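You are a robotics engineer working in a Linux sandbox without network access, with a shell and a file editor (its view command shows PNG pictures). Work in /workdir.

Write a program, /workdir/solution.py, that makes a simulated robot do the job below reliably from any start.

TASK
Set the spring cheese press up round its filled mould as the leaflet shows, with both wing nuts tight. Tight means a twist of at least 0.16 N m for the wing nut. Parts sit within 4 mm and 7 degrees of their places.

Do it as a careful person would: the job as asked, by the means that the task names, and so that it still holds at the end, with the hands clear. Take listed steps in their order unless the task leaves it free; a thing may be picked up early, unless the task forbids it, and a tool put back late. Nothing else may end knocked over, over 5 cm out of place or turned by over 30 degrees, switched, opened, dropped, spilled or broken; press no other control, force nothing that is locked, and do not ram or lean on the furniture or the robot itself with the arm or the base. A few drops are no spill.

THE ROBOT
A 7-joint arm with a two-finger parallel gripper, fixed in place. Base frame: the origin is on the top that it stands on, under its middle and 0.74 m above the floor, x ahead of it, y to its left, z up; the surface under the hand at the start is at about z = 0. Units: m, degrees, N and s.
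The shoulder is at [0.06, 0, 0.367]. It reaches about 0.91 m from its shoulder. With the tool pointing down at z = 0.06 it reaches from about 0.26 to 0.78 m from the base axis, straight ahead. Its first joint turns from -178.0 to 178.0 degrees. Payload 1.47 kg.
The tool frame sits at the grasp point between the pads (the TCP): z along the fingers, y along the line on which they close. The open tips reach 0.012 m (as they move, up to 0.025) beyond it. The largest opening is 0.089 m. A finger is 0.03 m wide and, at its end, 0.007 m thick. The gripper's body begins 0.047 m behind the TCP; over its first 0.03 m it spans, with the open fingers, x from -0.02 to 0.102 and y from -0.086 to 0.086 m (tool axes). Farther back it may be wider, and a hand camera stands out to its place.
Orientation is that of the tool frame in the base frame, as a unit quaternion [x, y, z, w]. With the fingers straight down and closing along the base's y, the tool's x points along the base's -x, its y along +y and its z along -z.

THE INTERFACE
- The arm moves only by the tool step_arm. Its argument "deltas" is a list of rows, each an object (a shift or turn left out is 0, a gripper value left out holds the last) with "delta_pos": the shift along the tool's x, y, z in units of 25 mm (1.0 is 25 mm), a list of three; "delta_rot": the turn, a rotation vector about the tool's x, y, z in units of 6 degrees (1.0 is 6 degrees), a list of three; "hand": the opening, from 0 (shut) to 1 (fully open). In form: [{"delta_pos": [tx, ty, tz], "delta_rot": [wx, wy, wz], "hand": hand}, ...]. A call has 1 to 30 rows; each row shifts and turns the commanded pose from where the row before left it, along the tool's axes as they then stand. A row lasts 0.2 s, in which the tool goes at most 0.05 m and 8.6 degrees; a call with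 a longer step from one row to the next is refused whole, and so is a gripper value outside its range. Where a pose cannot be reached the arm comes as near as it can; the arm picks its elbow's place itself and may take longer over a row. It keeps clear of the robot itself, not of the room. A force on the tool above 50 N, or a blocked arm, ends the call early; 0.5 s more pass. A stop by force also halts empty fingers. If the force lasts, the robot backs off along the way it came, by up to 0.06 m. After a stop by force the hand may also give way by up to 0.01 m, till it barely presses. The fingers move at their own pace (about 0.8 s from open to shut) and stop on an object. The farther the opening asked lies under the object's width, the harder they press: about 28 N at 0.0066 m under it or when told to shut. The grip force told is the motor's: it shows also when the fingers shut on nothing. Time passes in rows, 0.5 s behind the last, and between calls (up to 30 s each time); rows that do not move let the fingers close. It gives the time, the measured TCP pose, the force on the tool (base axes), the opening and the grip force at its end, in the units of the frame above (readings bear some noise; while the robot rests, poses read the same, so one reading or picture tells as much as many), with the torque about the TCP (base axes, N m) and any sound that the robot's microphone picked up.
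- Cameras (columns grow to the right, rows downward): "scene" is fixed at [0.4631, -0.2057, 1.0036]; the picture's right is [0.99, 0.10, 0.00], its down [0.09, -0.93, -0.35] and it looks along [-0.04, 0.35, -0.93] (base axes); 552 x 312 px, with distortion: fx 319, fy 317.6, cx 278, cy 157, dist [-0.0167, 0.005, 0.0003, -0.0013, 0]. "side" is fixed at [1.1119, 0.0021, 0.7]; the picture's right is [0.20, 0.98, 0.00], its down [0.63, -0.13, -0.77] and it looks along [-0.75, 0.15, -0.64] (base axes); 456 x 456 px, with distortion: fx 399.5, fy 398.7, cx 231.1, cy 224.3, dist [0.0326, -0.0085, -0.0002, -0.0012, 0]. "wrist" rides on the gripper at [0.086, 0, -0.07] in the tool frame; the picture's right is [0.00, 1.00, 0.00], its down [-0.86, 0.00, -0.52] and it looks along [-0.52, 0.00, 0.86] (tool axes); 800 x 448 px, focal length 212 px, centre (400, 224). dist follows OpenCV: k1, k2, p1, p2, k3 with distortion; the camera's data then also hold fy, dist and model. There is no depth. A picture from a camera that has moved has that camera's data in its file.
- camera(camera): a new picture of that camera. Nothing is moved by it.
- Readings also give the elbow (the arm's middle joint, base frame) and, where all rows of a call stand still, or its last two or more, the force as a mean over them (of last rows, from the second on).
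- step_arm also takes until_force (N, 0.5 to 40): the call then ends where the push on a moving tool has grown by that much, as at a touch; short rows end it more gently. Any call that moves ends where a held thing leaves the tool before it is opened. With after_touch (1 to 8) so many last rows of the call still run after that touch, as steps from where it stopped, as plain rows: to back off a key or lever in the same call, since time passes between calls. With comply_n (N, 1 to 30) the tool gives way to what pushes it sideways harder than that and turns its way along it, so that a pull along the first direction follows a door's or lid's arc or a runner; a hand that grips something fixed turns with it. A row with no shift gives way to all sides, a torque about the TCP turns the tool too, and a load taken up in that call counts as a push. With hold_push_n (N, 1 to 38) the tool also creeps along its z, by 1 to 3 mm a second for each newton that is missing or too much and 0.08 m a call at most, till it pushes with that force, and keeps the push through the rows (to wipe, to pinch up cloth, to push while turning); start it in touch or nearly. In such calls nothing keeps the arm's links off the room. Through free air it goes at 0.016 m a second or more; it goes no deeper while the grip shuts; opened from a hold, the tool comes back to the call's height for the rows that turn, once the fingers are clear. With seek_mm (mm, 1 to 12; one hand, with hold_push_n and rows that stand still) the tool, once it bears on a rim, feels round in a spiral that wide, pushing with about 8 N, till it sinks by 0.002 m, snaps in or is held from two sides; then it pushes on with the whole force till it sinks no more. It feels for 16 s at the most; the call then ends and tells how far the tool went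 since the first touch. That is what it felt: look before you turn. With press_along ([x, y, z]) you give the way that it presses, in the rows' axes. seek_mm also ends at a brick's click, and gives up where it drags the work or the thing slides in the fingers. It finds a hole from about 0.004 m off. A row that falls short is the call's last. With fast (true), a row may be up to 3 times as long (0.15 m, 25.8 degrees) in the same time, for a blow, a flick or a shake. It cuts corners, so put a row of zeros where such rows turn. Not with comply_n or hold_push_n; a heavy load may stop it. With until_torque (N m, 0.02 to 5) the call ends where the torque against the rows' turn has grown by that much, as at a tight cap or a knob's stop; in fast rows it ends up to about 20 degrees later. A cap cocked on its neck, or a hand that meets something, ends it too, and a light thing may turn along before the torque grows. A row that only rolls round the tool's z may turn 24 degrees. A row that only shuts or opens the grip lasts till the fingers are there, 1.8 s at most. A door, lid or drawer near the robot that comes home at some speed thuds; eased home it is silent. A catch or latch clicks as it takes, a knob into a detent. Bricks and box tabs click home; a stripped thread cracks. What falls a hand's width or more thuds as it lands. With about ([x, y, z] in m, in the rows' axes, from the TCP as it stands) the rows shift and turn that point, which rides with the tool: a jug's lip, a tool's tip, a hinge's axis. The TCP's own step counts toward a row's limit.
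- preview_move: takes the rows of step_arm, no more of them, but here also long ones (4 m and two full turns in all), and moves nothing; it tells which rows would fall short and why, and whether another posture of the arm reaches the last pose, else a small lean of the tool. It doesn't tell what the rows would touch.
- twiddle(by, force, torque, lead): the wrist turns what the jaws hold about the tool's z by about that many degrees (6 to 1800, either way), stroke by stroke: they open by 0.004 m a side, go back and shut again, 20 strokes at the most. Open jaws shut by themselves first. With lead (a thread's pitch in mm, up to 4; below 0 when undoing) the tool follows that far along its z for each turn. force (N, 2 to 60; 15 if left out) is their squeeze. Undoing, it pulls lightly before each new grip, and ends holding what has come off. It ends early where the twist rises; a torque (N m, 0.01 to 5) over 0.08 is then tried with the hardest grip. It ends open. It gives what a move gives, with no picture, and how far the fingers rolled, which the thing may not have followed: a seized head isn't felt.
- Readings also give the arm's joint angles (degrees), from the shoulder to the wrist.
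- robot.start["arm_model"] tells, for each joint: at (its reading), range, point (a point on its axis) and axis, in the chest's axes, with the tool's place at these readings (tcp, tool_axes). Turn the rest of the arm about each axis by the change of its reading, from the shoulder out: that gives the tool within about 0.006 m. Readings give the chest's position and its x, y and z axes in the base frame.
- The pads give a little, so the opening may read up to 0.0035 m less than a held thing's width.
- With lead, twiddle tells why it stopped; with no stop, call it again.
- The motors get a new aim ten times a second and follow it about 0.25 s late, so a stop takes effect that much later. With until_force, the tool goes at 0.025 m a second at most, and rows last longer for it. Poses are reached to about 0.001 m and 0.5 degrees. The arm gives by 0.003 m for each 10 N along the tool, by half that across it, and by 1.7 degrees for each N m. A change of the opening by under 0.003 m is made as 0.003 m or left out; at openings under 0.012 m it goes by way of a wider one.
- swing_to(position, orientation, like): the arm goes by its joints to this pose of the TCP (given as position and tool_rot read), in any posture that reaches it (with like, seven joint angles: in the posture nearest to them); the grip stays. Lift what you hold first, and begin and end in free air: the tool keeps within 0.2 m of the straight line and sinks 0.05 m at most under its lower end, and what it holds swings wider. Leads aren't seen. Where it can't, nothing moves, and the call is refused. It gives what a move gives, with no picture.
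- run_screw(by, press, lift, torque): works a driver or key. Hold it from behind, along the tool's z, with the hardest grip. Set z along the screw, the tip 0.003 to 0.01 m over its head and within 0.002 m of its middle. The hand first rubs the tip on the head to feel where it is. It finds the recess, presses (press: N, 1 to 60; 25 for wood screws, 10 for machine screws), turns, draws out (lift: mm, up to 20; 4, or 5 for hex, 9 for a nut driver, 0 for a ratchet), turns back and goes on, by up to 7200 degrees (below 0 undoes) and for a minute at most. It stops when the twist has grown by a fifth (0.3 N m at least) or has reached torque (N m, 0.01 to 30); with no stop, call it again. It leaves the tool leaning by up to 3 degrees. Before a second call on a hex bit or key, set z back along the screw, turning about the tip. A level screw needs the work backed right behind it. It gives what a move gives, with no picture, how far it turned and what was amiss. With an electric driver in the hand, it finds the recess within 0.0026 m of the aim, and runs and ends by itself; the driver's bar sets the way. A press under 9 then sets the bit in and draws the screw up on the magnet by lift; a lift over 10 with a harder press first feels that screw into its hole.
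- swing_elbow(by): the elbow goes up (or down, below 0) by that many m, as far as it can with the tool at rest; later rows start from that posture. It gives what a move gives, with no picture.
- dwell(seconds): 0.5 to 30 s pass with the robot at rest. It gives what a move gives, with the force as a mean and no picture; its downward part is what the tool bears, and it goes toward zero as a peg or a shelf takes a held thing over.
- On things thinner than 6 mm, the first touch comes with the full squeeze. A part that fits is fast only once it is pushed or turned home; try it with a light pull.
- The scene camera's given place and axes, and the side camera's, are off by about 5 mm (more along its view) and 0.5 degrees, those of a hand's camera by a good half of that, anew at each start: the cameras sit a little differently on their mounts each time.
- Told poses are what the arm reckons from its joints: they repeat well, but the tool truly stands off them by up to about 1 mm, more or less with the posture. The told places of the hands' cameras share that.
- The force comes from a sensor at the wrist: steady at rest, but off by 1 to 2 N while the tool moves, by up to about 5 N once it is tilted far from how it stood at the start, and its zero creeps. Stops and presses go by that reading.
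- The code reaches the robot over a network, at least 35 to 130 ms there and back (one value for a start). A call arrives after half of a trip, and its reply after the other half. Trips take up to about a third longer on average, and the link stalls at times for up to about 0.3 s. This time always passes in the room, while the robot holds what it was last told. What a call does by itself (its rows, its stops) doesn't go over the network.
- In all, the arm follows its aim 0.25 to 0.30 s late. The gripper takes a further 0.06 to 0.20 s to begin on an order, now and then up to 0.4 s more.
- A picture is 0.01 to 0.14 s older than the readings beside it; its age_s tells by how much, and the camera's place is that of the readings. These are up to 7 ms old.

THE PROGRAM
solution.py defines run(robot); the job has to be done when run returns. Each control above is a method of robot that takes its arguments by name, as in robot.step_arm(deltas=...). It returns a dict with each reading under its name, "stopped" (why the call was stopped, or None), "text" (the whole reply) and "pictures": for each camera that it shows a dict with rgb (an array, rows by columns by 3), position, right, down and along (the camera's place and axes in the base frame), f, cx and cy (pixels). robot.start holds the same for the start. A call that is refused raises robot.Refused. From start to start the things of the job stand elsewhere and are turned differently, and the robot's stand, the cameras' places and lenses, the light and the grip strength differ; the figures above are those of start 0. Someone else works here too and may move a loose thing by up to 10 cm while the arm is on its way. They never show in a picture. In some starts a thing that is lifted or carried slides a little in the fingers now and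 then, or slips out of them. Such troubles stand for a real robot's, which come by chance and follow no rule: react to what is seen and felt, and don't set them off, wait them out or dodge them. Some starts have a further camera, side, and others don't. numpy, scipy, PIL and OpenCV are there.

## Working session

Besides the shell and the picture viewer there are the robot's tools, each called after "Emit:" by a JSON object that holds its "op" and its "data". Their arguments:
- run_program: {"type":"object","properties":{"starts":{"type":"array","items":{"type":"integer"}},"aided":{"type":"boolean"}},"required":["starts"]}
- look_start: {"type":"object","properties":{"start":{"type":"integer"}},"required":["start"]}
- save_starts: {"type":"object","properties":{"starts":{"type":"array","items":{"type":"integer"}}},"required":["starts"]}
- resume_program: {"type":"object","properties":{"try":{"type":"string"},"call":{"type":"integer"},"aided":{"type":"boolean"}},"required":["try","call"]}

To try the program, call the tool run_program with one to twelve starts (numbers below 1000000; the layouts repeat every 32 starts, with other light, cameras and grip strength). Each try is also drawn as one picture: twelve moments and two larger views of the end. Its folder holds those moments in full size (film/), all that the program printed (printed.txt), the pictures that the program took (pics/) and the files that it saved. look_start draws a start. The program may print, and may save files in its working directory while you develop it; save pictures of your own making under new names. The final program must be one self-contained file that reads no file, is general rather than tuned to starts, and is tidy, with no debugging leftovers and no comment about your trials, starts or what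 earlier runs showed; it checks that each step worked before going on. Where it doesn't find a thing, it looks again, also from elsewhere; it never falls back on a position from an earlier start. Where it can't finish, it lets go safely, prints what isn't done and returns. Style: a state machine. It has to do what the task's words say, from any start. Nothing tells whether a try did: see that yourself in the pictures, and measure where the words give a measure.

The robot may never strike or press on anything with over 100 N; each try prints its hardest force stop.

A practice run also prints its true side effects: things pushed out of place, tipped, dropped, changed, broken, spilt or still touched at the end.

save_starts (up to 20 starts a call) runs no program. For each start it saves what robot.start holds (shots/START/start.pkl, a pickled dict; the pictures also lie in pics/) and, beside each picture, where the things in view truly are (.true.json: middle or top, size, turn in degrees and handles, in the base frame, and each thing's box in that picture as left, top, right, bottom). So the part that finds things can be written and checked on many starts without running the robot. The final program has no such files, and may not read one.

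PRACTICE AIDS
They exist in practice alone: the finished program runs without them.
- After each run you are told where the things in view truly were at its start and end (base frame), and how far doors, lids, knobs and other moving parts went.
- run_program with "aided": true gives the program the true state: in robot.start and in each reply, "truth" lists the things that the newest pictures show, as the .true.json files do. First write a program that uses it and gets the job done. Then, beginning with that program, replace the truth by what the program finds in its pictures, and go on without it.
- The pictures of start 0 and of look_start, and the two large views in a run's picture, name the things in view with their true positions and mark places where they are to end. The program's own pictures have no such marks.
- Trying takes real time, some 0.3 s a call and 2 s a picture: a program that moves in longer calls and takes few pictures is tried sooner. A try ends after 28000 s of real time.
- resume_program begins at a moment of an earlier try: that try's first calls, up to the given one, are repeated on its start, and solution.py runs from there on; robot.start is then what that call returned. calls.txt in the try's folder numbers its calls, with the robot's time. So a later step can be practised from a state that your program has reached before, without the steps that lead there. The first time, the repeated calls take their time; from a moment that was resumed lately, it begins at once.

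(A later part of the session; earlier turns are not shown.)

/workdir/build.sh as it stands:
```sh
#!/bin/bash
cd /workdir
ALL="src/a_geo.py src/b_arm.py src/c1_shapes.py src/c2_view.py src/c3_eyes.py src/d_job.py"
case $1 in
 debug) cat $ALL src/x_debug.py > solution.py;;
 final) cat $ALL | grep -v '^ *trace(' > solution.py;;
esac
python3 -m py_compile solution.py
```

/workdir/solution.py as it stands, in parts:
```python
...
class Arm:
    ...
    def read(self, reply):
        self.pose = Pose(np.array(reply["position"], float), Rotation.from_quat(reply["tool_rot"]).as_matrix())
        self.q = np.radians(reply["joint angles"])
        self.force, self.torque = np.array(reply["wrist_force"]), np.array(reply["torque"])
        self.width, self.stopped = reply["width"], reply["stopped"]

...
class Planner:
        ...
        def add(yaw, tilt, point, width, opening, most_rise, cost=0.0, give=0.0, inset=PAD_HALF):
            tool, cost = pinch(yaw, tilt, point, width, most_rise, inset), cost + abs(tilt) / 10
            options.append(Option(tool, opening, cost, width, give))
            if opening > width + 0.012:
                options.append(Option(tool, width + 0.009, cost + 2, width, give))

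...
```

```bash
cd /workdir; ./build.sh final; wc -l solution.py; awk 'length > 120 {print FILENAME": "FNR}' solution.py; grep -n "trace\|pickle\|open(\|truth\|_FITTED" solution.py; python3 - <<'EOF'
import ast, re, collections
src = open('/workdir/solution.py').read(); tree = ast.parse(src)
names = set()
for n in ast.walk(tree):
    if isinstance(n, (ast.FunctionDef, ast.ClassDef)): names.add(n.name)
    elif isinstance(n, ast.Name) and isinstance(n.ctx, ast.Store): names.add(n.id)
    elif isinstance(n, ast.Attribute) and isinstance(n.ctx, ast.Store): names.add(n.attr)
    elif isinstance(n, ast.alias): names.add((n.asname or n.name).split('.')[0])
words = collections.Counter(re.findall(r'[A-Za-z_]\w*', src))
print("used once:", sorted(n for n in names if words[n] < 2))
for f in ast.walk(tree):
    if isinstance(f, ast.FunctionDef):
        st = {n.id for n in ast.walk(f) if isinstance(n, ast.Name) and isinstance(n.ctx, ast.Store)} | {a.arg for a in f.args.args}
        ld = {n.id for n in ast.walk(f) if isinstance(n, ast.Name) and isinstance(n.ctx, ast.Load)}
        if st - ld - {'_', 'self'}: print(f.name, st - ld - {'_', 'self'})
EOF
cp solution.py dev/final_v3.py; cat src/c1_shapes.py src/c2_view.py | grep -v '^ *trace('
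```

```text
1837 solution.py
used once: ['__call__', '__matmul__']
edges {'eye'}
seen {'change'}


# ---------------------------------------------------------------- shapes, as the camera sees them

ROUNDING = 0.2 * MM       # what a rounded corner takes off an outline


def line(a, b):
    """Points of an edge, each with the edge's direction: (n, 2, 3)."""
    a, b = np.array(a, float), np.array(b, float)
    length = np.linalg.norm(b - a)
    count = int(np.clip(length / (2.5 * MM), 2, 40))
    points = a + (b - a) * ((np.arange(count) + 0.5) / count)[:, None]
    return np.stack([points, np.tile((b - a) / length, (count, 1))], 1)


def ring(radius, middle):
    angles = np.linspace(0, 2 * np.pi, int(np.clip(radius / (0.35 * MM), 14, 64)), endpoint=False)
    out = np.c_[np.cos(angles), np.sin(angles), 0 * angles]
    return np.stack([middle + radius * out, np.cross(UP, out)], 1)


class Body:
    """A convex piece of something; it hides what lies behind it."""

    def __init__(self, corners, edges=()):
        self.faces = np.unique(spatial.ConvexHull(corners).equations.round(6), axis=0)
        self.fixed_edges = list(edges)
        self.core = np.vstack([share * corners + (1 - share) * corners.mean(0) for share in (0.4, 0.7)])

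    def edges(self, eye):
        return self.fixed_edges

    def hides(self, points, eye):
        height = points @ self.faces[:, :3].T + self.faces[:, 3] + 0.15 * MM
        climb = (eye - points) @ self.faces[:, :3].T
        crossing = -height / np.where(climb == 0, 1e-12, climb)
        return np.where(climb < 0, crossing, 0).max(1, initial=0) < np.where(climb >= 0, crossing, 1).min(1, initial=1)


class Drum(Body):
    """An upright cylinder with slightly rounded rims; marks are the radii of further circles on its top."""

    def __init__(self, radius, bottom, top, at=(0, 0), marks=()):
        self.radius, self.ends = radius, np.array([(*at, bottom + ROUNDING), (*at, top - ROUNDING)], float)
        rings = [ring(radius - ROUNDING, end) for end in self.ends]
        super().__init__(np.vstack(rings)[::2, 0], rings + [ring(mark, self.ends[1]) for mark in marks])

    def edges(self, eye):
        toward = (eye - self.ends[0]) * FLAT
        turn = np.degrees(np.arccos(min(1, self.radius / np.linalg.norm(toward))))
        return self.fixed_edges + [line(*(self.ends + self.radius * level(heading(toward) + side * turn)))
                                   for side in (-1, 1)]


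class Cup(Drum):
    """A drum with a wall 3 mm thick and an open top."""

    def __init__(self, kind):
        self.inner = kind.width / 2 - 3 * MM
        super().__init__(kind.width / 2, 0, kind.height, marks=[self.inner])

    def hides(self, points, eye):
        at_rim = points + (eye - points) * (self.ends[1, 2] - points[:, 2:]) / (eye[2] - points[:, 2:])
        in_sight = np.maximum(np.hypot(*points.T[:2]), np.hypot(*at_rim.T[:2])) < self.inner
        return super().hides(points, eye) & ~in_sight


class Coil(Drum):
    """The spring: a drum from afar; from near by, the sides of that drum and the wire of its two end turns."""
    WIRE = 0.8 * MM

    def __init__(self):
        super().__init__(SPRING.width / 2 - 0.3 * MM, 0.3 * MM, SPRING.height - 0.3 * MM)
        turns = np.linspace(0, 7, 141)
        heights = np.interp(turns, [0, 1, 6, 7], [self.WIRE, 3 * MM, SPRING.height - 3 * MM, SPRING.height - self.WIRE])
        wire = np.array([(SPRING.width / 2 - self.WIRE) * level(360 * turn) + UP * z
                         for turn, z in zip(turns, heights)])
        along = np.gradient(wire, axis=0)
        self.wire = np.stack([wire, along / np.linalg.norm(along, axis=1, keepdims=True)], 1)[np.abs(turns - 3.5) > 2.5]
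        self.faces[:, 3] += 2 * MM    # one sees into the coil

    def edges(self, eye):
        if np.linalg.norm(eye) > 0.22:
            return super().edges(eye)
        points, along = self.wire.transpose(1, 0, 2)
        across = np.cross(along, eye - points)
        across *= self.WIRE / np.linalg.norm(across, axis=1, keepdims=True)
        return super().edges(eye)[-2:] + [np.stack([points + side * across, along], 1) for side in (-1, 1)]


def prism(outline, thickness, marks=()):
    """An outline in x and z, drawn out along y."""
    sides = [np.insert(np.array(outline, float), 1, side * thickness / 2, axis=1) for side in (-1, 1)]
    edges = [line(a, b) for side in sides for a, b in zip(side, np.roll(side, 1, 0))]
    return Body(np.vstack(sides), edges + [line(a, b) for a, b in zip(*sides)] + list(marks))


def block(kind, rounding, marks=()):
    corners = [(x * (kind.length / 2 - rounding), z * (kind.height - rounding))
               for x, z in ((-1, 0), (1, 0), (1, 1), (-1, 1))]
    return prism(corners, kind.width - 2 * rounding, marks)


def leaflet_face():
    corners = np.array([(x * LEAFLET.length / 2, up * LEAFLET_RUN - LEAFLET.width / 2, up * LEAFLET.height)
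                        for x, up in ((-1, 0), (1, 0), (1, 1), (-1, 1))])
    face = Body(np.vstack([corners, corners + [0, 2 * MM, 0]]),
                [line(a, b) for a, b in zip(corners, np.roll(corners, 1, 0))])
    face.core = np.vstack([line(*(corners[:2] + (corners[3] - corners[0]) * up))[2:-2:4, 0]
                           for up in np.arange(0.1, 1, 0.2)])
    return face


WING = np.array([(8, 2), (14, 4.5), (21, 16), (19, 21), (12, 20), (7, 12)]) * MM
RODS = [Drum(ROD_RADIUS, 0.042, ROD_TOP - 0.5 * MM, (side * ROD_AT, 0)) for side in (-1, 1)]
SHAPES = {
    BASE: [block(BASE, 2 * ROUNDING)] + RODS,
    LEAFLET: [leaflet_face()],
    DISH: [Cup(DISH)],
    MOULD: [Cup(MOULD)],
    FOLLOWER: [Drum(FOLLOWER.width / 2, 0, SHOULDER), Drum(KNOB_RADIUS, SHOULDER, FOLLOWER.height)],
    BAR: [block(BAR, ROUNDING / 2, [ring(4.6 * MM, [side * ROD_AT, 0, BAR.height]) for side in (-1, 1)])],
    SPRING: [Coil()],
    COLLAR: [Drum(COLLAR.width / 2, 0, COLLAR.height, marks=[4.6 * MM])],
    NUT: [Drum(NUT.width / 2, 0, SHOULDER, marks=[4.3 * MM])] + [prism(WING * [side, 1], 4 * MM) for side in (-1, 1)],
}


def box(x, y, z):
    return Body(np.array([(a, b, c) for a in x for b in y for c in z]))


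STAND_BODIES = [box((-0.135, 0.140), (-0.130, 0.220), (0.065, 0.105)), Drum(0.11, 0, 0.07),
                Drum(0.07, 0.1, 0.4, (0.06, 0)), Drum(0.035, 0.1, 1, (-0.09, 0.17))]


def finger_outline():
    """The outline of the fully open fingers, in the tool frame."""
    edges = (((15, 48, 11.2), (15, 51, 11.2)), ((15, 52.15, 10), (15, 52.15, -4)),
             ((11, 45.26, 12.5), (-11, 45.26, 12.5)), ((-16, 45.26, 10), (-16, 45.26, -16)))
    return np.vstack([line(*(np.array(edge) * [MM, side * MM, MM])) for edge in edges for side in (-1, 1)])


def hand_bodies(opening):
    """The gripper, in the tool frame."""
    tip, pad, bodies = tip_reach(opening), opening / 2, [box((-0.025, 0.022), (-0.05, 0.05), (-0.13, -0.044))]
    for side in (-1, 1):
        bodies.append(box((-0.0155, 0.0155), (side * pad, side * (pad + 0.008)), (tip - 0.06, tip + 0.5 * MM)))
        linkage = ((pad, tip - 0.016), (pad + 0.012, tip - 0.016), (pad + 0.024, tip - 0.044), (pad, tip - 0.06))
        knuckle = ((pad, tip - 0.042), (pad + 0.024, tip - 0.040), (0.063 + 0.31 * opening, -0.064), (0.02, -0.064))
        bodies += [Body(np.array([(x, side * y, z) for x in (-0.016, 0.016) for y, z in part]))
                   for part in (linkage, knuckle)]
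    return bodies


def hidden(points, eye, things):
    """Which points lie behind one of the things, given as (pose, bodies)."""
    behind = np.zeros(len(points), bool)
    for pose, bodies in things:
        inward = pose.inverse()
        for body in bodies:
            behind |= body.hides(inward(points), inward(eye))
    return behind


# ---------------------------------------------------------------- pictures

def sample(image, pixels):
    pixels = np.asarray(pixels, np.float32)
    values = cv2.remap(image, pixels.reshape(len(pixels), -1, 2), None, cv2.INTER_LINEAR)
    return values.reshape(pixels.shape[:-1] + image.shape[2:])


def blur(image, sigma):
    return cv2.GaussianBlur(image, (0, 0), sigma)


def ramp(values, zero, one):
    return np.clip((values - zero) / (one - zero), 0, 1).astype(np.float32)


def surroundings(image):
    """The image without its small things."""
    coarse = ndimage.median_filter(cv2.resize(image, None, fx=0.25, fy=0.25, interpolation=cv2.INTER_AREA), 11)
    return cv2.resize(coarse, image.shape[::-1])


@dataclass
class Calibration:
    mount: Pose = field(default_factory=lambda: Pose(np.zeros(3)))    # the camera's true pose in its told frame
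    warmth: float = 0.0      # of the table's colour
    light: float = 0.0
    offset: np.ndarray = field(default_factory=lambda: np.zeros(3))    # of the tool's told places from the camera's


class View:
    """A picture of the hand's camera."""

    def __init__(self, picture, tool, opening, calibration):
        axes = Rotation.from_matrix(np.transpose([picture["right"], picture["down"], picture["along"]])).as_matrix()
        self.told, self.calibration = Pose(np.array(picture["position"], float), axes), calibration
        self.focal, self.centre = picture["f"], np.array([picture["cx"], picture["cy"]]) - 0.5
        self.tool, self.in_the_way = tool, [(tool, hand_bodies(opening)), (Pose(np.zeros(3)), STAND_BODIES)]
        rgb = blur(picture["rgb"].astype(np.float32), 0.6)
        self.size = np.array(rgb.shape[1::-1])
        red, green, blue = np.log(rgb + 4).transpose(2, 0, 1)
        self.light, self.warmth = (red + green + blue) / 3, blur(red - (green + blue) / 2, 0.7)
        scale = 8 * (blur(rgb.mean(2), 6)[..., None] + 25)
        self.slopes = [cv2.Sobel(rgb, cv2.CV_32F, dx, 1 - dx) / scale for dx in (1, 0)]
        self.likenesses = {}

    @property
    def camera(self):
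        return (self.told @ self.calibration.mount).shifted(self.calibration.offset)

    def project(self, points):
        local = self.camera.inverse()(points)
        return local[..., :2] / np.maximum(local[..., 2:], MM) * self.focal + self.centre

    def on_table(self, pixels):
        camera = self.camera
        rays = np.c_[(pixels - self.centre) / self.focal, np.ones(len(pixels))] @ camera.R.T
        return camera.p - rays * camera.p[2] / np.minimum(rays[:, 2:], -1e-3)

    def shows(self, points, things):
        framed = (np.abs(self.project(points) - self.size / 2) < self.size / 2 - 4).all(1)
        return framed & ~hidden(points, self.camera.p, self.in_the_way + things)

    def open_table(self, things):
        """An image that is 1 where nothing stands between the camera and the table."""
        pixels = np.dstack(np.meshgrid(*(np.arange(1.5, size, 4) for size in self.size)))
        covered = hidden(self.on_table(pixels.reshape(-1, 2)), self.camera.p, self.in_the_way + things)
        clear = cv2.erode(1 - covered.reshape(pixels.shape[:2]).astype(np.float32), np.ones((2, 2)))
        return cv2.resize(clear, self.light.shape[::-1])

    def bare(self):
        """An image that is 1 where the colour is the table's, in light or shade."""
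        too_light = min(self.calibration.light + 0.7, np.log(240))
        glare = ramp(cv2.dilate(self.light, np.ones((5, 5))), too_light - 0.15, too_light)
        return ramp(self.warmth - self.calibration.warmth, 0.19, 0.11) * (1 - glare)

    def colour_match(self, kind):
        """An image that is 1 where the colour suits a kind of part."""
        warmer = self.warmth - self.calibration.warmth
        if kind in (BASE, FOLLOWER, BAR, NUT):
            glint = ramp(self.light, np.log(215), np.log(235)) if kind is NUT else 0
            return np.maximum(ramp(warmer, 0.25, 0.42), glint)
        neutral = ramp(warmer, 0.52, 0.36)
        if kind is COLLAR:
            return neutral * ramp(warmer, 0.04, 0.12) * ramp(self.light - self.calibration.light, 0, -0.4)
        if kind is SPRING:
            sparkle = np.sqrt(blur((self.light - blur(self.light, 2)) ** 2, 2))
            return neutral * ramp(warmer, 0.04, 0.14) * ramp(sparkle, 0.03, 0.08)
        if kind is LEAFLET:
            printed = np.sqrt(blur((self.light - blur(self.light, 3)) ** 2, 8))
            return ramp(printed, 0.04, 0.12) * (1 - self.bare())
        return neutral * (1 - self.bare())

    def likeness(self, kind):
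        if kind not in self.likenesses:
            self.likenesses[kind] = self.colour_match(kind)
        return self.likenesses[kind]

    def edges(self, kind, pose, things):
        """The edge points of a part that show in this picture, in the part's frame."""
        edges = np.vstack([edge for body in SHAPES[kind] for edge in body.edges(pose.inverse()(self.camera.p))])
        return edges[self.shows(pose(edges[:, 0]), [(pose, SHAPES[kind]), *things])]

    def normals(self, points, directions):
        """Where edge points lie in the picture, and the way across the edge there."""
        pixels = self.project(points)
        along = self.project(points + directions * 0.1 * MM) - pixels
        return pixels, along[..., ::-1] * [1, -1] / (np.linalg.norm(along, axis=-1, keepdims=True) + 1e-9)

    def contrast(self, pixels, normals):
        """How sharply the colour changes across an edge, and not along it."""
        dx, dy = (sample(slope, pixels) for slope in self.slopes)
        nx, ny = normals[..., :1].astype(np.float32), normals[..., 1:].astype(np.float32)
        across, along = np.linalg.norm(dx * nx + dy * ny, axis=-1), np.linalg.norm(dx * ny - dy * nx, axis=-1)
        return np.maximum(across - 0.5 * along, 0)


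def belief(contrast):
    return contrast ** 2 / (contrast ** 2 + 0.04 ** 2)


class Fit:
    """Fits a part's edges to pictures.

    The part may shift along and turn about the axes of a frame, by about spread (three lengths, three angles)."""
    STEPS = np.arange(-4, 4.1, 0.5)

    def __init__(self, kind, prior, frame, spread, views, things):
        self.kind, self.prior, self.frame, self.views, self.things = kind, prior, frame, views, things
        self.spread = np.r_[spread[:3], np.radians(spread[3:])]
        self.pose, self.quality = prior, 0.0

    def moved(self, changes):
        """Places and axes of the part after changes (m, 6), which are in units of the spread."""
        changes = changes * self.spread
        turns = Rotation.from_rotvec(changes[:, 3:] @ self.frame.R.T).as_matrix()
        return self.frame(changes[:, :3]) + turns @ (self.prior.p - self.frame.p), turns @ self.prior.R

    def posed(self, change):
        places, axes = self.moved(change[None])
        return Pose(places[0], axes[0])

    def seen(self, change):
        sights = [(view, view.edges(self.kind, self.posed(change), self.things)) for view in self.views]
        return [(view, edges) for view, edges in sights if len(edges) > 8]

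    def drawn(self, view, edges, changes):
        places, axes = self.moved(changes)
        turns = axes.transpose(0, 2, 1)
        return view.normals(edges[:, 0] @ turns + places[:, None], edges[:, 1] @ turns)

    def refine(self, change, sights):
        """Pulls the edge points to the nearest edges in the pictures. Returns the change and the share that met one."""
        for reach in (2.5, 2, 1.5, 1.2, 1, 1):
            rows, misses, weights = [], [], []
            for view, edges in sights:
                pixels, normals = self.drawn(view, edges, change + np.vstack([np.zeros(6), 1e-3 * np.eye(6)]))
                rows.append(((pixels[1:] - pixels[0]) * normals[0]).sum(-1).T / 1e-3)
                across = normals[0][:, None]
                profile = view.contrast(pixels[0][:, None] + across * self.STEPS[:, None], across)
                left, here, right = profile[:, :-2], profile[:, 1:-1], profile[:, 2:]
                peaks = self.STEPS[1:-1] + 0.25 * (right - left) / np.maximum(2 * here - left - right, 1e-6)
                worth = ((here >= left) & (here > right)) * belief(here) / (1 + (peaks / reach) ** 2) ** 2
                best = np.arange(len(edges)), worth.argmax(1)
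                misses.append(peaks[best] * (worth[best] > 0))
                weights.append(worth[best])
            J, miss, weight = np.vstack(rows), np.concatenate(misses), np.concatenate(weights)
            trust = weight * 150 / len(weight)
            change = change + np.linalg.solve(J.T * trust @ J + np.eye(6), J.T * trust @ miss - change)
        return change, weight.sum() / (len(weight) + 10)

    def filled(self):
        """The share of the part's outline that is filled with its colour."""
        points = self.pose(np.vstack([body.core for body in SHAPES[self.kind][:1 if self.kind is BASE else None]]))
        shares = [sample(view.likeness(self.kind), view.project(points))[view.shows(points, self.things)]
                  for view in self.views]
        return np.concatenate(shares + [[1]]).mean()

    def solve(self, tries):
        """Tries poses at random within the spread, and refines the best of them."""
        sights = self.seen(np.zeros(6))
        if not sights:
            return self
        changes = np.random.default_rng(0).normal(size=(tries, 6)) * np.linspace(0, 1.3, tries)[:, None] ** 0.5
        stride = 1 + sum(len(edges) for _, edges in sights) // 150
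        scores = np.hstack([belief(view.contrast(*self.drawn(view, edges[::stride], changes)))
                            for view, edges in sights]).mean(1)
        found = [self.refine(change, sights) for change in changes[[0, *np.argsort(-scores)[:1 + tries // 400]]]]
        change = max(found, key=lambda result: result[1] - 0.004 * result[0] @ result[0])[0]
        sights = self.seen(change)
        if sights:
            change, met = self.refine(change, sights)
            self.pose = self.posed(change)
            self.quality = met * self.filled()
        return self


def best_fit(kind, prior, frame, spread, views, things, tries):
    """A fit that, in a single view, also tries where a spring's wire ends, and on which wing a lying nut rests."""
    phases, fits = (0,), []
    if len(views) == 1 and kind is SPRING:
        phases = range(0, 360, 45)
    if len(views) == 1 and kind is NUT and abs(prior.lean - 90) < 10:
        phases = (0, -WING_ROLL, WING_ROLL)
    for phase in phases:
        turn = Pose(np.zeros(3), spin(phase))
        fits.append(Fit(kind, prior @ turn, frame, spread, views, things).solve(tries))
        fits[-1].pose = fits[-1].pose @ turn.inverse()
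    return max(fits, key=lambda fit: fit.quality)


def likeliest(fits):
    """The first of the fits, unless another is clearly better."""
    return max(fits, key=lambda fit: fit.quality * (1.25 if fit is fits[0] else 1))


class FingerFit(Fit):
    """Fits the open fingers, which tells how the camera is shifted on its mount."""

    def __init__(self, view):
        spread = (3 * MM, 3 * MM, 6 * MM, 0.3, 0.3, 0.3)
        super().__init__(None, view.tool, Pose(view.tool.p, view.camera.R), spread, [view], [])

    def seen(self, change):
        return [(self.views[0], finger_outline())]

    def filled(self):
        return 1
```

Emit:
{"op": "run_program", "data": {"starts": [3000,3001,3002,3003,3004,3005,3006,3007,3008,3009,3010,3011], "aided": false}}

```text
start 3000: the program ran to its end; ended at 798 s after 462 calls; force stops 0; side effects: none; picture: runs/063_start3000/film.png
truly, at the start (base frame, m): press base middle [0.429, 0.197, 0.096], turned -5.0 degrees; drip dish middle [0.192, 0.121, 0.01], turned 26.0 degrees; filled cheese mould middle [0.131, 0.303, 0.036], turned 90.0 degrees; cheese follower middle [0.637, 0.076, 0.022], turned -177.0 degrees; cross bar middle [0.42, -0.023, 0.009], turned 18.0 degrees; press spring middle [0.719, 0.086, 0.014], turned -93.0 degrees; thrust collar middle [0.701, 0.288, 0.005], turned 94.0 degrees; press spring middle [0.799, -0.002, 0.014], turned 99.0 degrees; thrust collar middle [0.451, 0.311, 0.005], turned 78.0 degrees; wing nut middle [0.773, 0.15, 0.008], turned -179.0 degrees; wing nut middle [0.728, -0.032, 0.008], turned 90.0 degrees; cheese press leaflet middle [0.55, 0.454, 0.133], turned 1.0 degrees
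truly, at the end (base frame, m): press base middle [0.429, 0.196, 0.096], turned -4.0 degrees; drip dish middle [0.43, 0.196, 0.042], turned -29.0 degrees; filled cheese mould middle [0.428, 0.197, 0.071], turned 82.0 degrees; cheese follower middle [0.429, 0.197, 0.103], turned -121.0 degrees; cross bar middle [0.429, 0.198, 0.134], turned -4.0 degrees; press spring middle [0.517, 0.191, 0.157], turned -28.0 degrees; thrust collar middle [0.517, 0.191, 0.175], turned 152.0 degrees; press spring middle [0.341, 0.203, 0.157], turned -163.0 degrees; thrust collar middle [0.341, 0.203, 0.175], turned 119.0 degrees; wing nut middle [0.517, 0.19, 0.191], turned 95.0 degrees; wing nut middle [0.341, 0.203, 0.191], turned -84.0 degrees; cheese press leaflet middle [0.55, 0.454, 0.133], turned 1.0 degrees
The press is set up, and both wing nuts are tight.

start 3001: the program ran to its end; ended at 854 s after 476 calls; force stops 0; side effects: none; picture: runs/063_start3001/film.png
truly, at the start (base frame, m): press base middle [0.42, 0.273, 0.096], turned 1.0 degrees; drip dish middle [0.178, 0.187, 0.01], turned 4.0 degrees; filled cheese mould middle [0.133, 0.376, 0.036], turned 9.0 degrees; cheese follower middle [0.771, 0.29, 0.022], turned -145.0 degrees; cross bar middle [0.381, 0.133, 0.009], turned 3.0 degrees; press spring middle [0.496, 0.42, 0.014], turned -81.0 degrees; thrust collar middle [0.583, 0.361, 0.005], turned -55.0 degrees; press spring middle [0.707, 0.187, 0.014], turned -150.0 degrees; thrust collar middle [0.648, 0.417, 0.005], turned -48.0 degrees; wing nut middle [0.466, 0.052, 0.008], turned 17.0 degrees; wing nut middle [0.582, 0.31, 0.008], turned -159.0 degrees; cheese press leaflet middle [0.32, 0.562, 0.133], turned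 -4.0 degrees
truly, at the end (base frame, m): press base middle [0.42, 0.273, 0.096], turned 2.0 degrees; drip dish middle [0.419, 0.273, 0.042], turned -131.0 degrees; filled cheese mould middle [0.419, 0.273, 0.071], turned -19.0 degrees; cheese follower middle [0.418, 0.272, 0.103], turned -69.0 degrees; cross bar middle [0.419, 0.273, 0.134], turned 2.0 degrees; press spring middle [0.332, 0.271, 0.157], turned 132.0 degrees; thrust collar middle [0.332, 0.27, 0.176], turned -66.0 degrees; press spring middle [0.508, 0.276, 0.157], turned -95.0 degrees; thrust collar middle [0.508, 0.275, 0.175], turned 14.0 degrees; wing nut middle [0.332, 0.27, 0.191], turned -83.0 degrees; wing nut middle [0.508, 0.275, 0.191], turned -80.0 degrees; cheese press leaflet middle [0.32, 0.562, 0.133], turned -4.0 degrees
approach: the spring is not where it was
The press is set up, and both wing nuts are tight.

start 3002: the program ran to its end; ended at 768 s after 424 calls; force stops 0; side effects: none; picture: runs/063_start3002/film.png
truly, at the start (base frame, m): press base middle [0.402, -0.139, 0.096], turned -46.0 degrees; drip dish middle [0.187, -0.192, 0.01], turned -37.0 degrees; filled cheese mould middle [0.276, 0.075, 0.036], turned 143.0 degrees; cheese follower middle [0.623, -0.383, 0.022], turned -147.0 degrees; cross bar middle [0.271, -0.295, 0.009], turned -115.0 degrees; press spring middle [0.513, -0.075, 0.014], turned 121.0 degrees; thrust collar middle [0.497, -0.286, 0.005], turned -140.0 degrees; press spring middle [0.33, -0.364, 0.014], turned 104.0 degrees; thrust collar middle [0.701, -0.337, 0.005], turned -8.0 degrees; wing nut middle [0.566, -0.295, 0.008], turned 119.0 degrees; wing nut middle [0.65, -0.179, 0.008], turned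 26.0 degrees
truly, at the end (base frame, m): press base middle [0.401, -0.139, 0.096], turned -46.0 degrees; drip dish middle [0.403, -0.139, 0.042], turned -23.0 degrees; filled cheese mould middle [0.402, -0.139, 0.071], turned 113.0 degrees; cheese follower middle [0.403, -0.139, 0.103], turned -118.0 degrees; cross bar middle [0.403, -0.139, 0.134], turned -46.0 degrees; press spring middle [0.463, -0.202, 0.157], turned 164.0 degrees; thrust collar middle [0.34, -0.077, 0.175], turned -67.0 degrees; press spring middle [0.34, -0.076, 0.157], turned 152.0 degrees; thrust collar middle [0.464, -0.202, 0.176], turned 67.0 degrees; wing nut middle [0.463, -0.202, 0.191], turned 53.0 degrees; wing nut middle [0.34, -0.076, 0.191], turned 54.0 degrees; cheese press leaflet middle [0.595, 0.073, 0.133], turned -44.0 degrees
The press is set up, and both wing nuts are tight.

start 3003: the program ran to its end; ended at 807 s after 452 calls; force stops 0; side effects: none; picture: runs/063_start3003/film.png
truly, at the start (base frame, m): press base middle [0.28, -0.4, 0.096], turned -90.0 degrees; drip dish middle [0.093, -0.241, 0.01], turned -124.0 degrees; filled cheese mould middle [0.345, -0.03, 0.036], turned -143.0 degrees; cheese follower middle [0.357, -0.583, 0.022], turned -64.0 degrees; cross bar middle [0.051, -0.471, 0.009], turned 24.0 degrees; press spring middle [0.434, -0.475, 0.014], turned 1.0 degrees; thrust collar middle [0.371, -0.744, 0.005], turned -40.0 degrees; press spring middle [0.095, -0.568, 0.014], turned 148.0 degrees; thrust collar middle [0.399, -0.428, 0.005], turned -108.0 degrees; wing nut middle [0.412, -0.345, 0.008], turned 69.0 degrees; wing nut middle [0.264, -0.608, 0.008], turned -148.0 degrees
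truly, at the end (base frame, m): press base middle [0.279, -0.4, 0.096], turned -90.0 degrees; drip dish middle [0.28, -0.4, 0.042], turned -137.0 degrees; filled cheese mould middle [0.279, -0.4, 0.071], turned 97.0 degrees; cheese follower middle [0.279, -0.401, 0.103], turned -50.0 degrees; cross bar middle [0.279, -0.401, 0.134], turned 90.0 degrees; press spring middle [0.28, -0.488, 0.157], turned -179.0 degrees; thrust collar middle [0.279, -0.489, 0.175], turned 4.0 degrees; press spring middle [0.279, -0.312, 0.157], turned -48.0 degrees; thrust collar middle [0.278, -0.312, 0.175], turned -77.0 degrees; wing nut middle [0.279, -0.312, 0.191], turned -170.0 degrees; wing nut middle [0.279, -0.488, 0.191], turned -171.0 degrees; cheese press leaflet middle [0.561, -0.399, 0.133], turned -89.0 degrees
The press is set up, and both wing nuts are tight.

start 3004: the program ran to its end; ended at 785 s after 437 calls; force stops 0; side effects: none; picture: runs/063_start3004/film.png
truly, at the start (base frame, m): press base middle [0.471, 0.254, 0.096], turned -16.0 degrees; drip dish middle [0.229, 0.187, 0.01], turned -4.0 degrees; filled cheese mould middle [0.214, 0.36, 0.036], turned 131.0 degrees; cheese follower middle [0.807, 0.338, 0.022], turned 140.0 degrees; cross bar middle [0.478, 0.048, 0.009], turned -26.0 degrees; press spring middle [0.486, 0.406, 0.014], turned 96.0 degrees; thrust collar middle [0.741, 0.115, 0.005], turned 12.0 degrees; press spring middle [0.673, 0.184, 0.014], turned 52.0 degrees; thrust collar middle [0.687, 0.435, 0.005], turned 43.0 degrees; wing nut middle [0.671, 0.052, 0.008], turned -142.0 degrees; wing nut middle [0.581, 0.401, 0.008], turned 119.0 degrees; cheese press leaflet middle [0.421, 0.551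, 0.133], turned -2.0 degrees
truly, at the end (base frame, m): press base middle [0.471, 0.254, 0.096], turned -15.0 degrees; drip dish middle [0.471, 0.253, 0.042], turned -79.0 degrees; filled cheese mould middle [0.47, 0.254, 0.071], turned 85.0 degrees; cheese follower middle [0.47, 0.254, 0.103], turned -175.0 degrees; cross bar middle [0.472, 0.254, 0.134], turned -15.0 degrees; press spring middle [0.556, 0.231, 0.157], turned 171.0 degrees; thrust collar middle [0.386, 0.277, 0.175], turned 88.0 degrees; press spring middle [0.386, 0.278, 0.157], turned 111.0 degrees; thrust collar middle [0.556, 0.231, 0.175], turned 52.0 degrees; wing nut middle [0.386, 0.277, 0.191], turned -98.0 degrees; wing nut middle [0.556, 0.23, 0.191], turned 84.0 degrees; cheese press leaflet middle [0.421, 0.551, 0.133], turned -2.0 degrees
The press is set up, and both wing nuts are tight.

start 3005: the program ran to its end; ended at 761 s after 442 calls; force stops 0; side effects: none; picture: runs/063_start3005/film.png
truly, at the start (base frame, m): press base middle [0.559, 0.125, 0.096], turned 142.0 degrees; drip dish middle [0.612, 0.407, 0.01], turned -165.0 degrees; filled cheese mould middle [0.764, 0.224, 0.036], turned -178.0 degrees; cheese follower middle [0.204, 0.011, 0.022], turned 127.0 degrees; cross bar middle [0.347, 0.296, 0.009], turned -135.0 degrees; press spring middle [0.359, 0.146, 0.014], turned 15.0 degrees; thrust collar middle [0.586, 0.287, 0.005], turned 141.0 degrees; press spring middle [0.438, -0.026, 0.014], turned 171.0 degrees; thrust collar middle [0.412, 0.024, 0.005], turned -113.0 degrees; wing nut middle [0.49, -0.089, 0.008], turned 1.0 degrees; wing nut middle [0.561, -0.174, 0.008], turned -180.0 degrees
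truly, at the end (base frame, m): press base middle [0.559, 0.125, 0.096], turned 143.0 degrees; drip dish middle [0.559, 0.124, 0.042], turned -171.0 degrees; filled cheese mould middle [0.559, 0.125, 0.071], turned 175.0 degrees; cheese follower middle [0.56, 0.125, 0.103], turned -176.0 degrees; cross bar middle [0.559, 0.125, 0.134], turned 143.0 degrees; press spring middle [0.49, 0.178, 0.157], turned 28.0 degrees; thrust collar middle [0.63, 0.071, 0.175], turned -166.0 degrees; press spring middle [0.63, 0.071, 0.157], turned -105.0 degrees; thrust collar middle [0.49, 0.178, 0.176], turned -61.0 degrees; wing nut middle [0.489, 0.178, 0.191], turned 61.0 degrees; wing nut middle [0.629, 0.071, 0.191], turned -119.0 degrees; cheese press leaflet middle [0.768, -0.021, 0.133], turned -134.0 degrees
The press is set up, and both wing nuts are tight.

start 3006: the program ran to its end; ended at 735 s after 432 calls; force stops 0; side effects: none; picture: runs/063_start3006/film.png
truly, at the start (base frame, m): press base middle [0.438, 0.132, 0.096], turned -1.0 degrees; drip dish middle [0.182, 0.139, 0.01], turned 13.0 degrees; filled cheese mould middle [0.119, 0.277, 0.036], turned -176.0 degrees; cheese follower middle [0.705, 0.233, 0.022], turned -60.0 degrees; cross bar middle [0.512, -0.069, 0.009], turned 4.0 degrees; press spring middle [0.447, 0.231, 0.014], turned 83.0 degrees; thrust collar middle [0.643, 0.004, 0.005], turned 16.0 degrees; press spring middle [0.639, 0.143, 0.014], turned 136.0 degrees; thrust collar middle [0.554, -0.181, 0.005], turned 29.0 degrees; wing nut middle [0.628, 0.083, 0.008], turned 122.0 degrees; wing nut middle [0.694, 0.15, 0.008], turned -9.0 degrees; cheese press leaflet middle [0.412, 0.388, 0.133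], turned -4.0 degrees
truly, at the end (base frame, m): press base middle [0.436, 0.132, 0.096], turned -2.0 degrees; drip dish middle [0.437, 0.131, 0.042], turned -54.0 degrees; filled cheese mould middle [0.437, 0.132, 0.071], turned 137.0 degrees; cheese follower middle [0.437, 0.133, 0.103], turned -32.0 degrees; cross bar middle [0.436, 0.133, 0.134], turned -2.0 degrees; press spring middle [0.524, 0.129, 0.157], turned 81.0 degrees; thrust collar middle [0.348, 0.134, 0.175], turned 106.0 degrees; press spring middle [0.349, 0.134, 0.157], turned -160.0 degrees; thrust collar middle [0.525, 0.13, 0.176], turned 115.0 degrees; wing nut middle [0.524, 0.129, 0.191], turned -83.0 degrees; wing nut middle [0.348, 0.135, 0.191], turned -89.0 degrees; cheese press leaflet middle [0.412, 0.388, 0.133], turned -4.0 degrees
The press is set up, and both wing nuts are tight.

start 3007: the program ran to its end; ended at 1091 s after 582 calls; force stops 0; side effects: none; picture: runs/063_start3007/film.png
truly, at the start (base frame, m): press base middle [0.497, 0.156, 0.096], turned -131.0 degrees; drip dish middle [0.619, 0.389, 0.01], turned -164.0 degrees; filled cheese mould middle [0.722, 0.299, 0.036], turned -135.0 degrees; cheese follower middle [0.192, 0.065, 0.022], turned -58.0 degrees; cross bar middle [0.427, 0.271, 0.009], turned -133.0 degrees; press spring middle [0.407, 0.36, 0.014], turned 179.0 degrees; thrust collar middle [0.566, 0.037, 0.005], turned 11.0 degrees; press spring middle [0.326, 0.104, 0.014], turned 33.0 degrees; thrust collar middle [0.375, 0.046, 0.005], turned 86.0 degrees; wing nut middle [0.322, -0.053, 0.008], turned -22.0 degrees; wing nut middle [0.403, -0.095, 0.008], turned 18.0 degrees; cheese press leaflet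 middle [0.679, -0.059, 0.133], turned -134.0 degrees
truly, at the end (base frame, m): press base middle [0.497, 0.156, 0.096], turned -131.0 degrees; drip dish middle [0.497, 0.155, 0.042], turned 156.0 degrees; filled cheese mould middle [0.497, 0.154, 0.071], turned -66.0 degrees; cheese follower middle [0.498, 0.154, 0.103], turned -129.0 degrees; cross bar middle [0.498, 0.155, 0.134], turned -132.0 degrees; press spring middle [0.556, 0.222, 0.157], turned 100.0 degrees; thrust collar middle [0.556, 0.222, 0.175], turned -46.0 degrees; press spring middle [0.44, 0.09, 0.157], turned -64.0 degrees; thrust collar middle [0.439, 0.089, 0.176], turned 176.0 degrees; wing nut middle [0.439, 0.09, 0.191], turned 148.0 degrees; wing nut middle [0.555, 0.221, 0.191], turned 146.0 degrees; cheese press leaflet middle [0.679, -0.059, 0.133], turned -134.0 degrees
carry: the mould has slipped
carry: the cross bar has slipped
carry: the held thing left the tool; the commanded pose is now the measured one
carry: there is no clear way for the arm
approach: the collar is not where it was
The press is set up, and both wing nuts are tight.

start 3008: the program ran to its end; ended at 750 s after 433 calls; force stops 0; side effects: none; picture: runs/063_start3008/film.png
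truly, at the start (base frame, m): press base middle [0.367, 0.312, 0.096], turned -88.0 degrees; drip dish middle [0.193, 0.119, 0.01], turned 16.0 degrees; filled cheese mould middle [0.136, 0.369, 0.036], turned -176.0 degrees; cheese follower middle [0.628, 0.33, 0.022], turned 28.0 degrees; cross bar middle [0.399, 0.145, 0.009], turned 5.0 degrees; press spring middle [0.579, 0.409, 0.014], turned 105.0 degrees; thrust collar middle [0.469, 0.046, 0.005], turned -141.0 degrees; press spring middle [0.493, 0.198, 0.014], turned -140.0 degrees; thrust collar middle [0.698, 0.189, 0.005], turned -28.0 degrees; wing nut middle [0.567, 0.063, 0.008], turned -16.0 degrees; wing nut middle [0.499, 0.351, 0.008], turned 73.0 degrees
truly, at the end (base frame, m): press base middle [0.367, 0.312, 0.096], turned -88.0 degrees; drip dish middle [0.367, 0.312, 0.042], turned -2.0 degrees; filled cheese mould middle [0.367, 0.312, 0.071], turned 141.0 degrees; cheese follower middle [0.367, 0.313, 0.103], turned 29.0 degrees; cross bar middle [0.367, 0.313, 0.134], turned 92.0 degrees; press spring middle [0.37, 0.225, 0.157], turned 68.0 degrees; thrust collar middle [0.363, 0.4, 0.175], turned -155.0 degrees; press spring middle [0.364, 0.401, 0.157], turned -139.0 degrees; thrust collar middle [0.37, 0.224, 0.175], turned -41.0 degrees; wing nut middle [0.37, 0.224, 0.191], turned -170.0 degrees; wing nut middle [0.363, 0.4, 0.191], turned 10.0 degrees; cheese press leaflet middle [0.431, 0.562, 0.133], turned 0.0 degrees
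The press is set up, and both wing nuts are tight.

start 3009: the program ran to its end; ended at 808 s after 456 calls; force stops 0; side effects: none; picture: runs/063_start3009/film.png
truly, at the start (base frame, m): press base middle [0.276, -0.425, 0.096], turned -93.0 degrees; drip dish middle [0.211, -0.195, 0.01], turned -89.0 degrees; filled cheese mould middle [0.336, -0.178, 0.036], turned -76.0 degrees; cheese follower middle [0.412, -0.71, 0.022], turned -59.0 degrees; cross bar middle [0.072, -0.405, 0.009], turned 136.0 degrees; press spring middle [0.054, -0.556, 0.014], turned 9.0 degrees; thrust collar middle [0.155, -0.707, 0.005], turned -23.0 degrees; press spring middle [0.394, -0.577, 0.014], turned -168.0 degrees; thrust collar middle [0.409, -0.519, 0.005], turned 71.0 degrees; wing nut middle [0.398, -0.288, 0.008], turned -47.0 degrees; wing nut middle [0.223, -0.585, 0.008], turned -13.0 degrees; cheese press leaflet middle [0.564, -0.385, 0.133], turned -92.0 degrees
truly, at the end (base frame, m): press base middle [0.276, -0.425, 0.096], turned -93.0 degrees; drip dish middle [0.275, -0.426, 0.042], turned -138.0 degrees; filled cheese mould middle [0.276, -0.425, 0.071], turned -170.0 degrees; cheese follower middle [0.275, -0.425, 0.103], turned 13.0 degrees; cross bar middle [0.276, -0.425, 0.134], turned 87.0 degrees; press spring middle [0.28, -0.338, 0.157], turned 171.0 degrees; thrust collar middle [0.28, -0.338, 0.175], turned 49.0 degrees; press spring middle [0.271, -0.513, 0.157], turned -117.0 degrees; thrust collar middle [0.271, -0.513, 0.175], turned 108.0 degrees; wing nut middle [0.271, -0.513, 0.191], turned 8.0 degrees; wing nut middle [0.281, -0.337, 0.191], turned 5.0 degrees; cheese press leaflet middle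 [0.564, -0.385, 0.133], turned -92.0 degrees
carry: the collar has slipped
The press is set up, and both wing nuts are tight.

start 3010: the program ran to its end; ended at 776 s after 444 calls; force stops 0; side effects: none; picture: runs/063_start3010/film.png
truly, at the start (base frame, m): press base middle [0.44, 0.163, 0.096], turned 4.0 degrees; drip dish middle [0.206, 0.15, 0.01], turned -7.0 degrees; filled cheese mould middle [0.203, 0.276, 0.036], turned 8.0 degrees; cheese follower middle [0.639, 0.302, 0.022], turned -52.0 degrees; cross bar middle [0.474, -0.073, 0.009], turned 116.0 degrees; press spring middle [0.303, 0.057, 0.014], turned 99.0 degrees; thrust collar middle [0.67, 0.059, 0.005], turned 95.0 degrees; press spring middle [0.409, 0.35, 0.014], turned -90.0 degrees; thrust collar middle [0.573, 0.008, 0.005], turned 178.0 degrees; wing nut middle [0.757, 0.053, 0.008], turned -107.0 degrees; wing nut middle [0.48, 0.321, 0.008], turned -96.0 degrees; cheese press leaflet middle [0.549, 0.475, 0.133], turned 0.0 degrees
truly, at the end (base frame, m): press base middle [0.438, 0.164, 0.096], turned 4.0 degrees; drip dish middle [0.439, 0.164, 0.042], turned -91.0 degrees; filled cheese mould middle [0.439, 0.164, 0.071], turned -78.0 degrees; cheese follower middle [0.439, 0.165, 0.103], turned -32.0 degrees; cross bar middle [0.438, 0.165, 0.134], turned -176.0 degrees; press spring middle [0.351, 0.159, 0.157], turned 162.0 degrees; thrust collar middle [0.351, 0.158, 0.175], turned -169.0 degrees; press spring middle [0.526, 0.17, 0.157], turned 93.0 degrees; thrust collar middle [0.526, 0.17, 0.176], turned -89.0 degrees; wing nut middle [0.526, 0.17, 0.191], turned -78.0 degrees; wing nut middle [0.351, 0.158, 0.191], turned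 -76.0 degrees; cheese press leaflet middle [0.549, 0.475, 0.133], turned 0.0 degrees
The press is set up, and both wing nuts are tight.

start 3011: the program ran to its end; ended at 768 s after 448 calls; force stops 0; side effects: none; picture: runs/063_start3011/film.png
truly, at the start (base frame, m): press base middle [0.4, 0.364, 0.096], turned 1.0 degrees; drip dish middle [0.206, 0.091, 0.01], turned -5.0 degrees; filled cheese mould middle [0.191, 0.383, 0.036], turned 10.0 degrees; cheese follower middle [0.717, 0.33, 0.022], turned 158.0 degrees; cross bar middle [0.454, 0.082, 0.009], turned -117.0 degrees; press spring middle [0.549, 0.211, 0.014], turned -164.0 degrees; thrust collar middle [0.592, 0.311, 0.005], turned -157.0 degrees; press spring middle [0.635, 0.229, 0.014], turned -3.0 degrees; thrust collar middle [0.336, 0.252, 0.005], turned -93.0 degrees; wing nut middle [0.524, 0.25, 0.008], turned -178.0 degrees; wing nut middle [0.642, 0.037, 0.008], turned -167.0 degrees; cheese press leaflet middle [0.442, 0.566, 0.133], turned 0.0 degrees; tin whey basin middle [-0.14, 0.573, 0.031], turned -90.0 degrees
truly, at the end (base frame, m): press base middle [0.4, 0.363, 0.096], turned 1.0 degrees; drip dish middle [0.401, 0.363, 0.042], turned -37.0 degrees; filled cheese mould middle [0.4, 0.364, 0.071], turned -19.0 degrees; cheese follower middle [0.399, 0.364, 0.103], turned 99.0 degrees; cross bar middle [0.4, 0.364, 0.134], turned -179.0 degrees; press spring middle [0.313, 0.363, 0.157], turned 179.0 degrees; thrust collar middle [0.312, 0.362, 0.176], turned -97.0 degrees; press spring middle [0.488, 0.365, 0.157], turned 71.0 degrees; thrust collar middle [0.489, 0.365, 0.175], turned 87.0 degrees; wing nut middle [0.312, 0.362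, 0.191], turned 101.0 degrees; wing nut middle [0.488, 0.364, 0.191], turned -80.0 degrees; cheese press leaflet middle [0.442, 0.566, 0.133], turned 0.0 degrees
The press is set up, and both wing nuts are tight.
```

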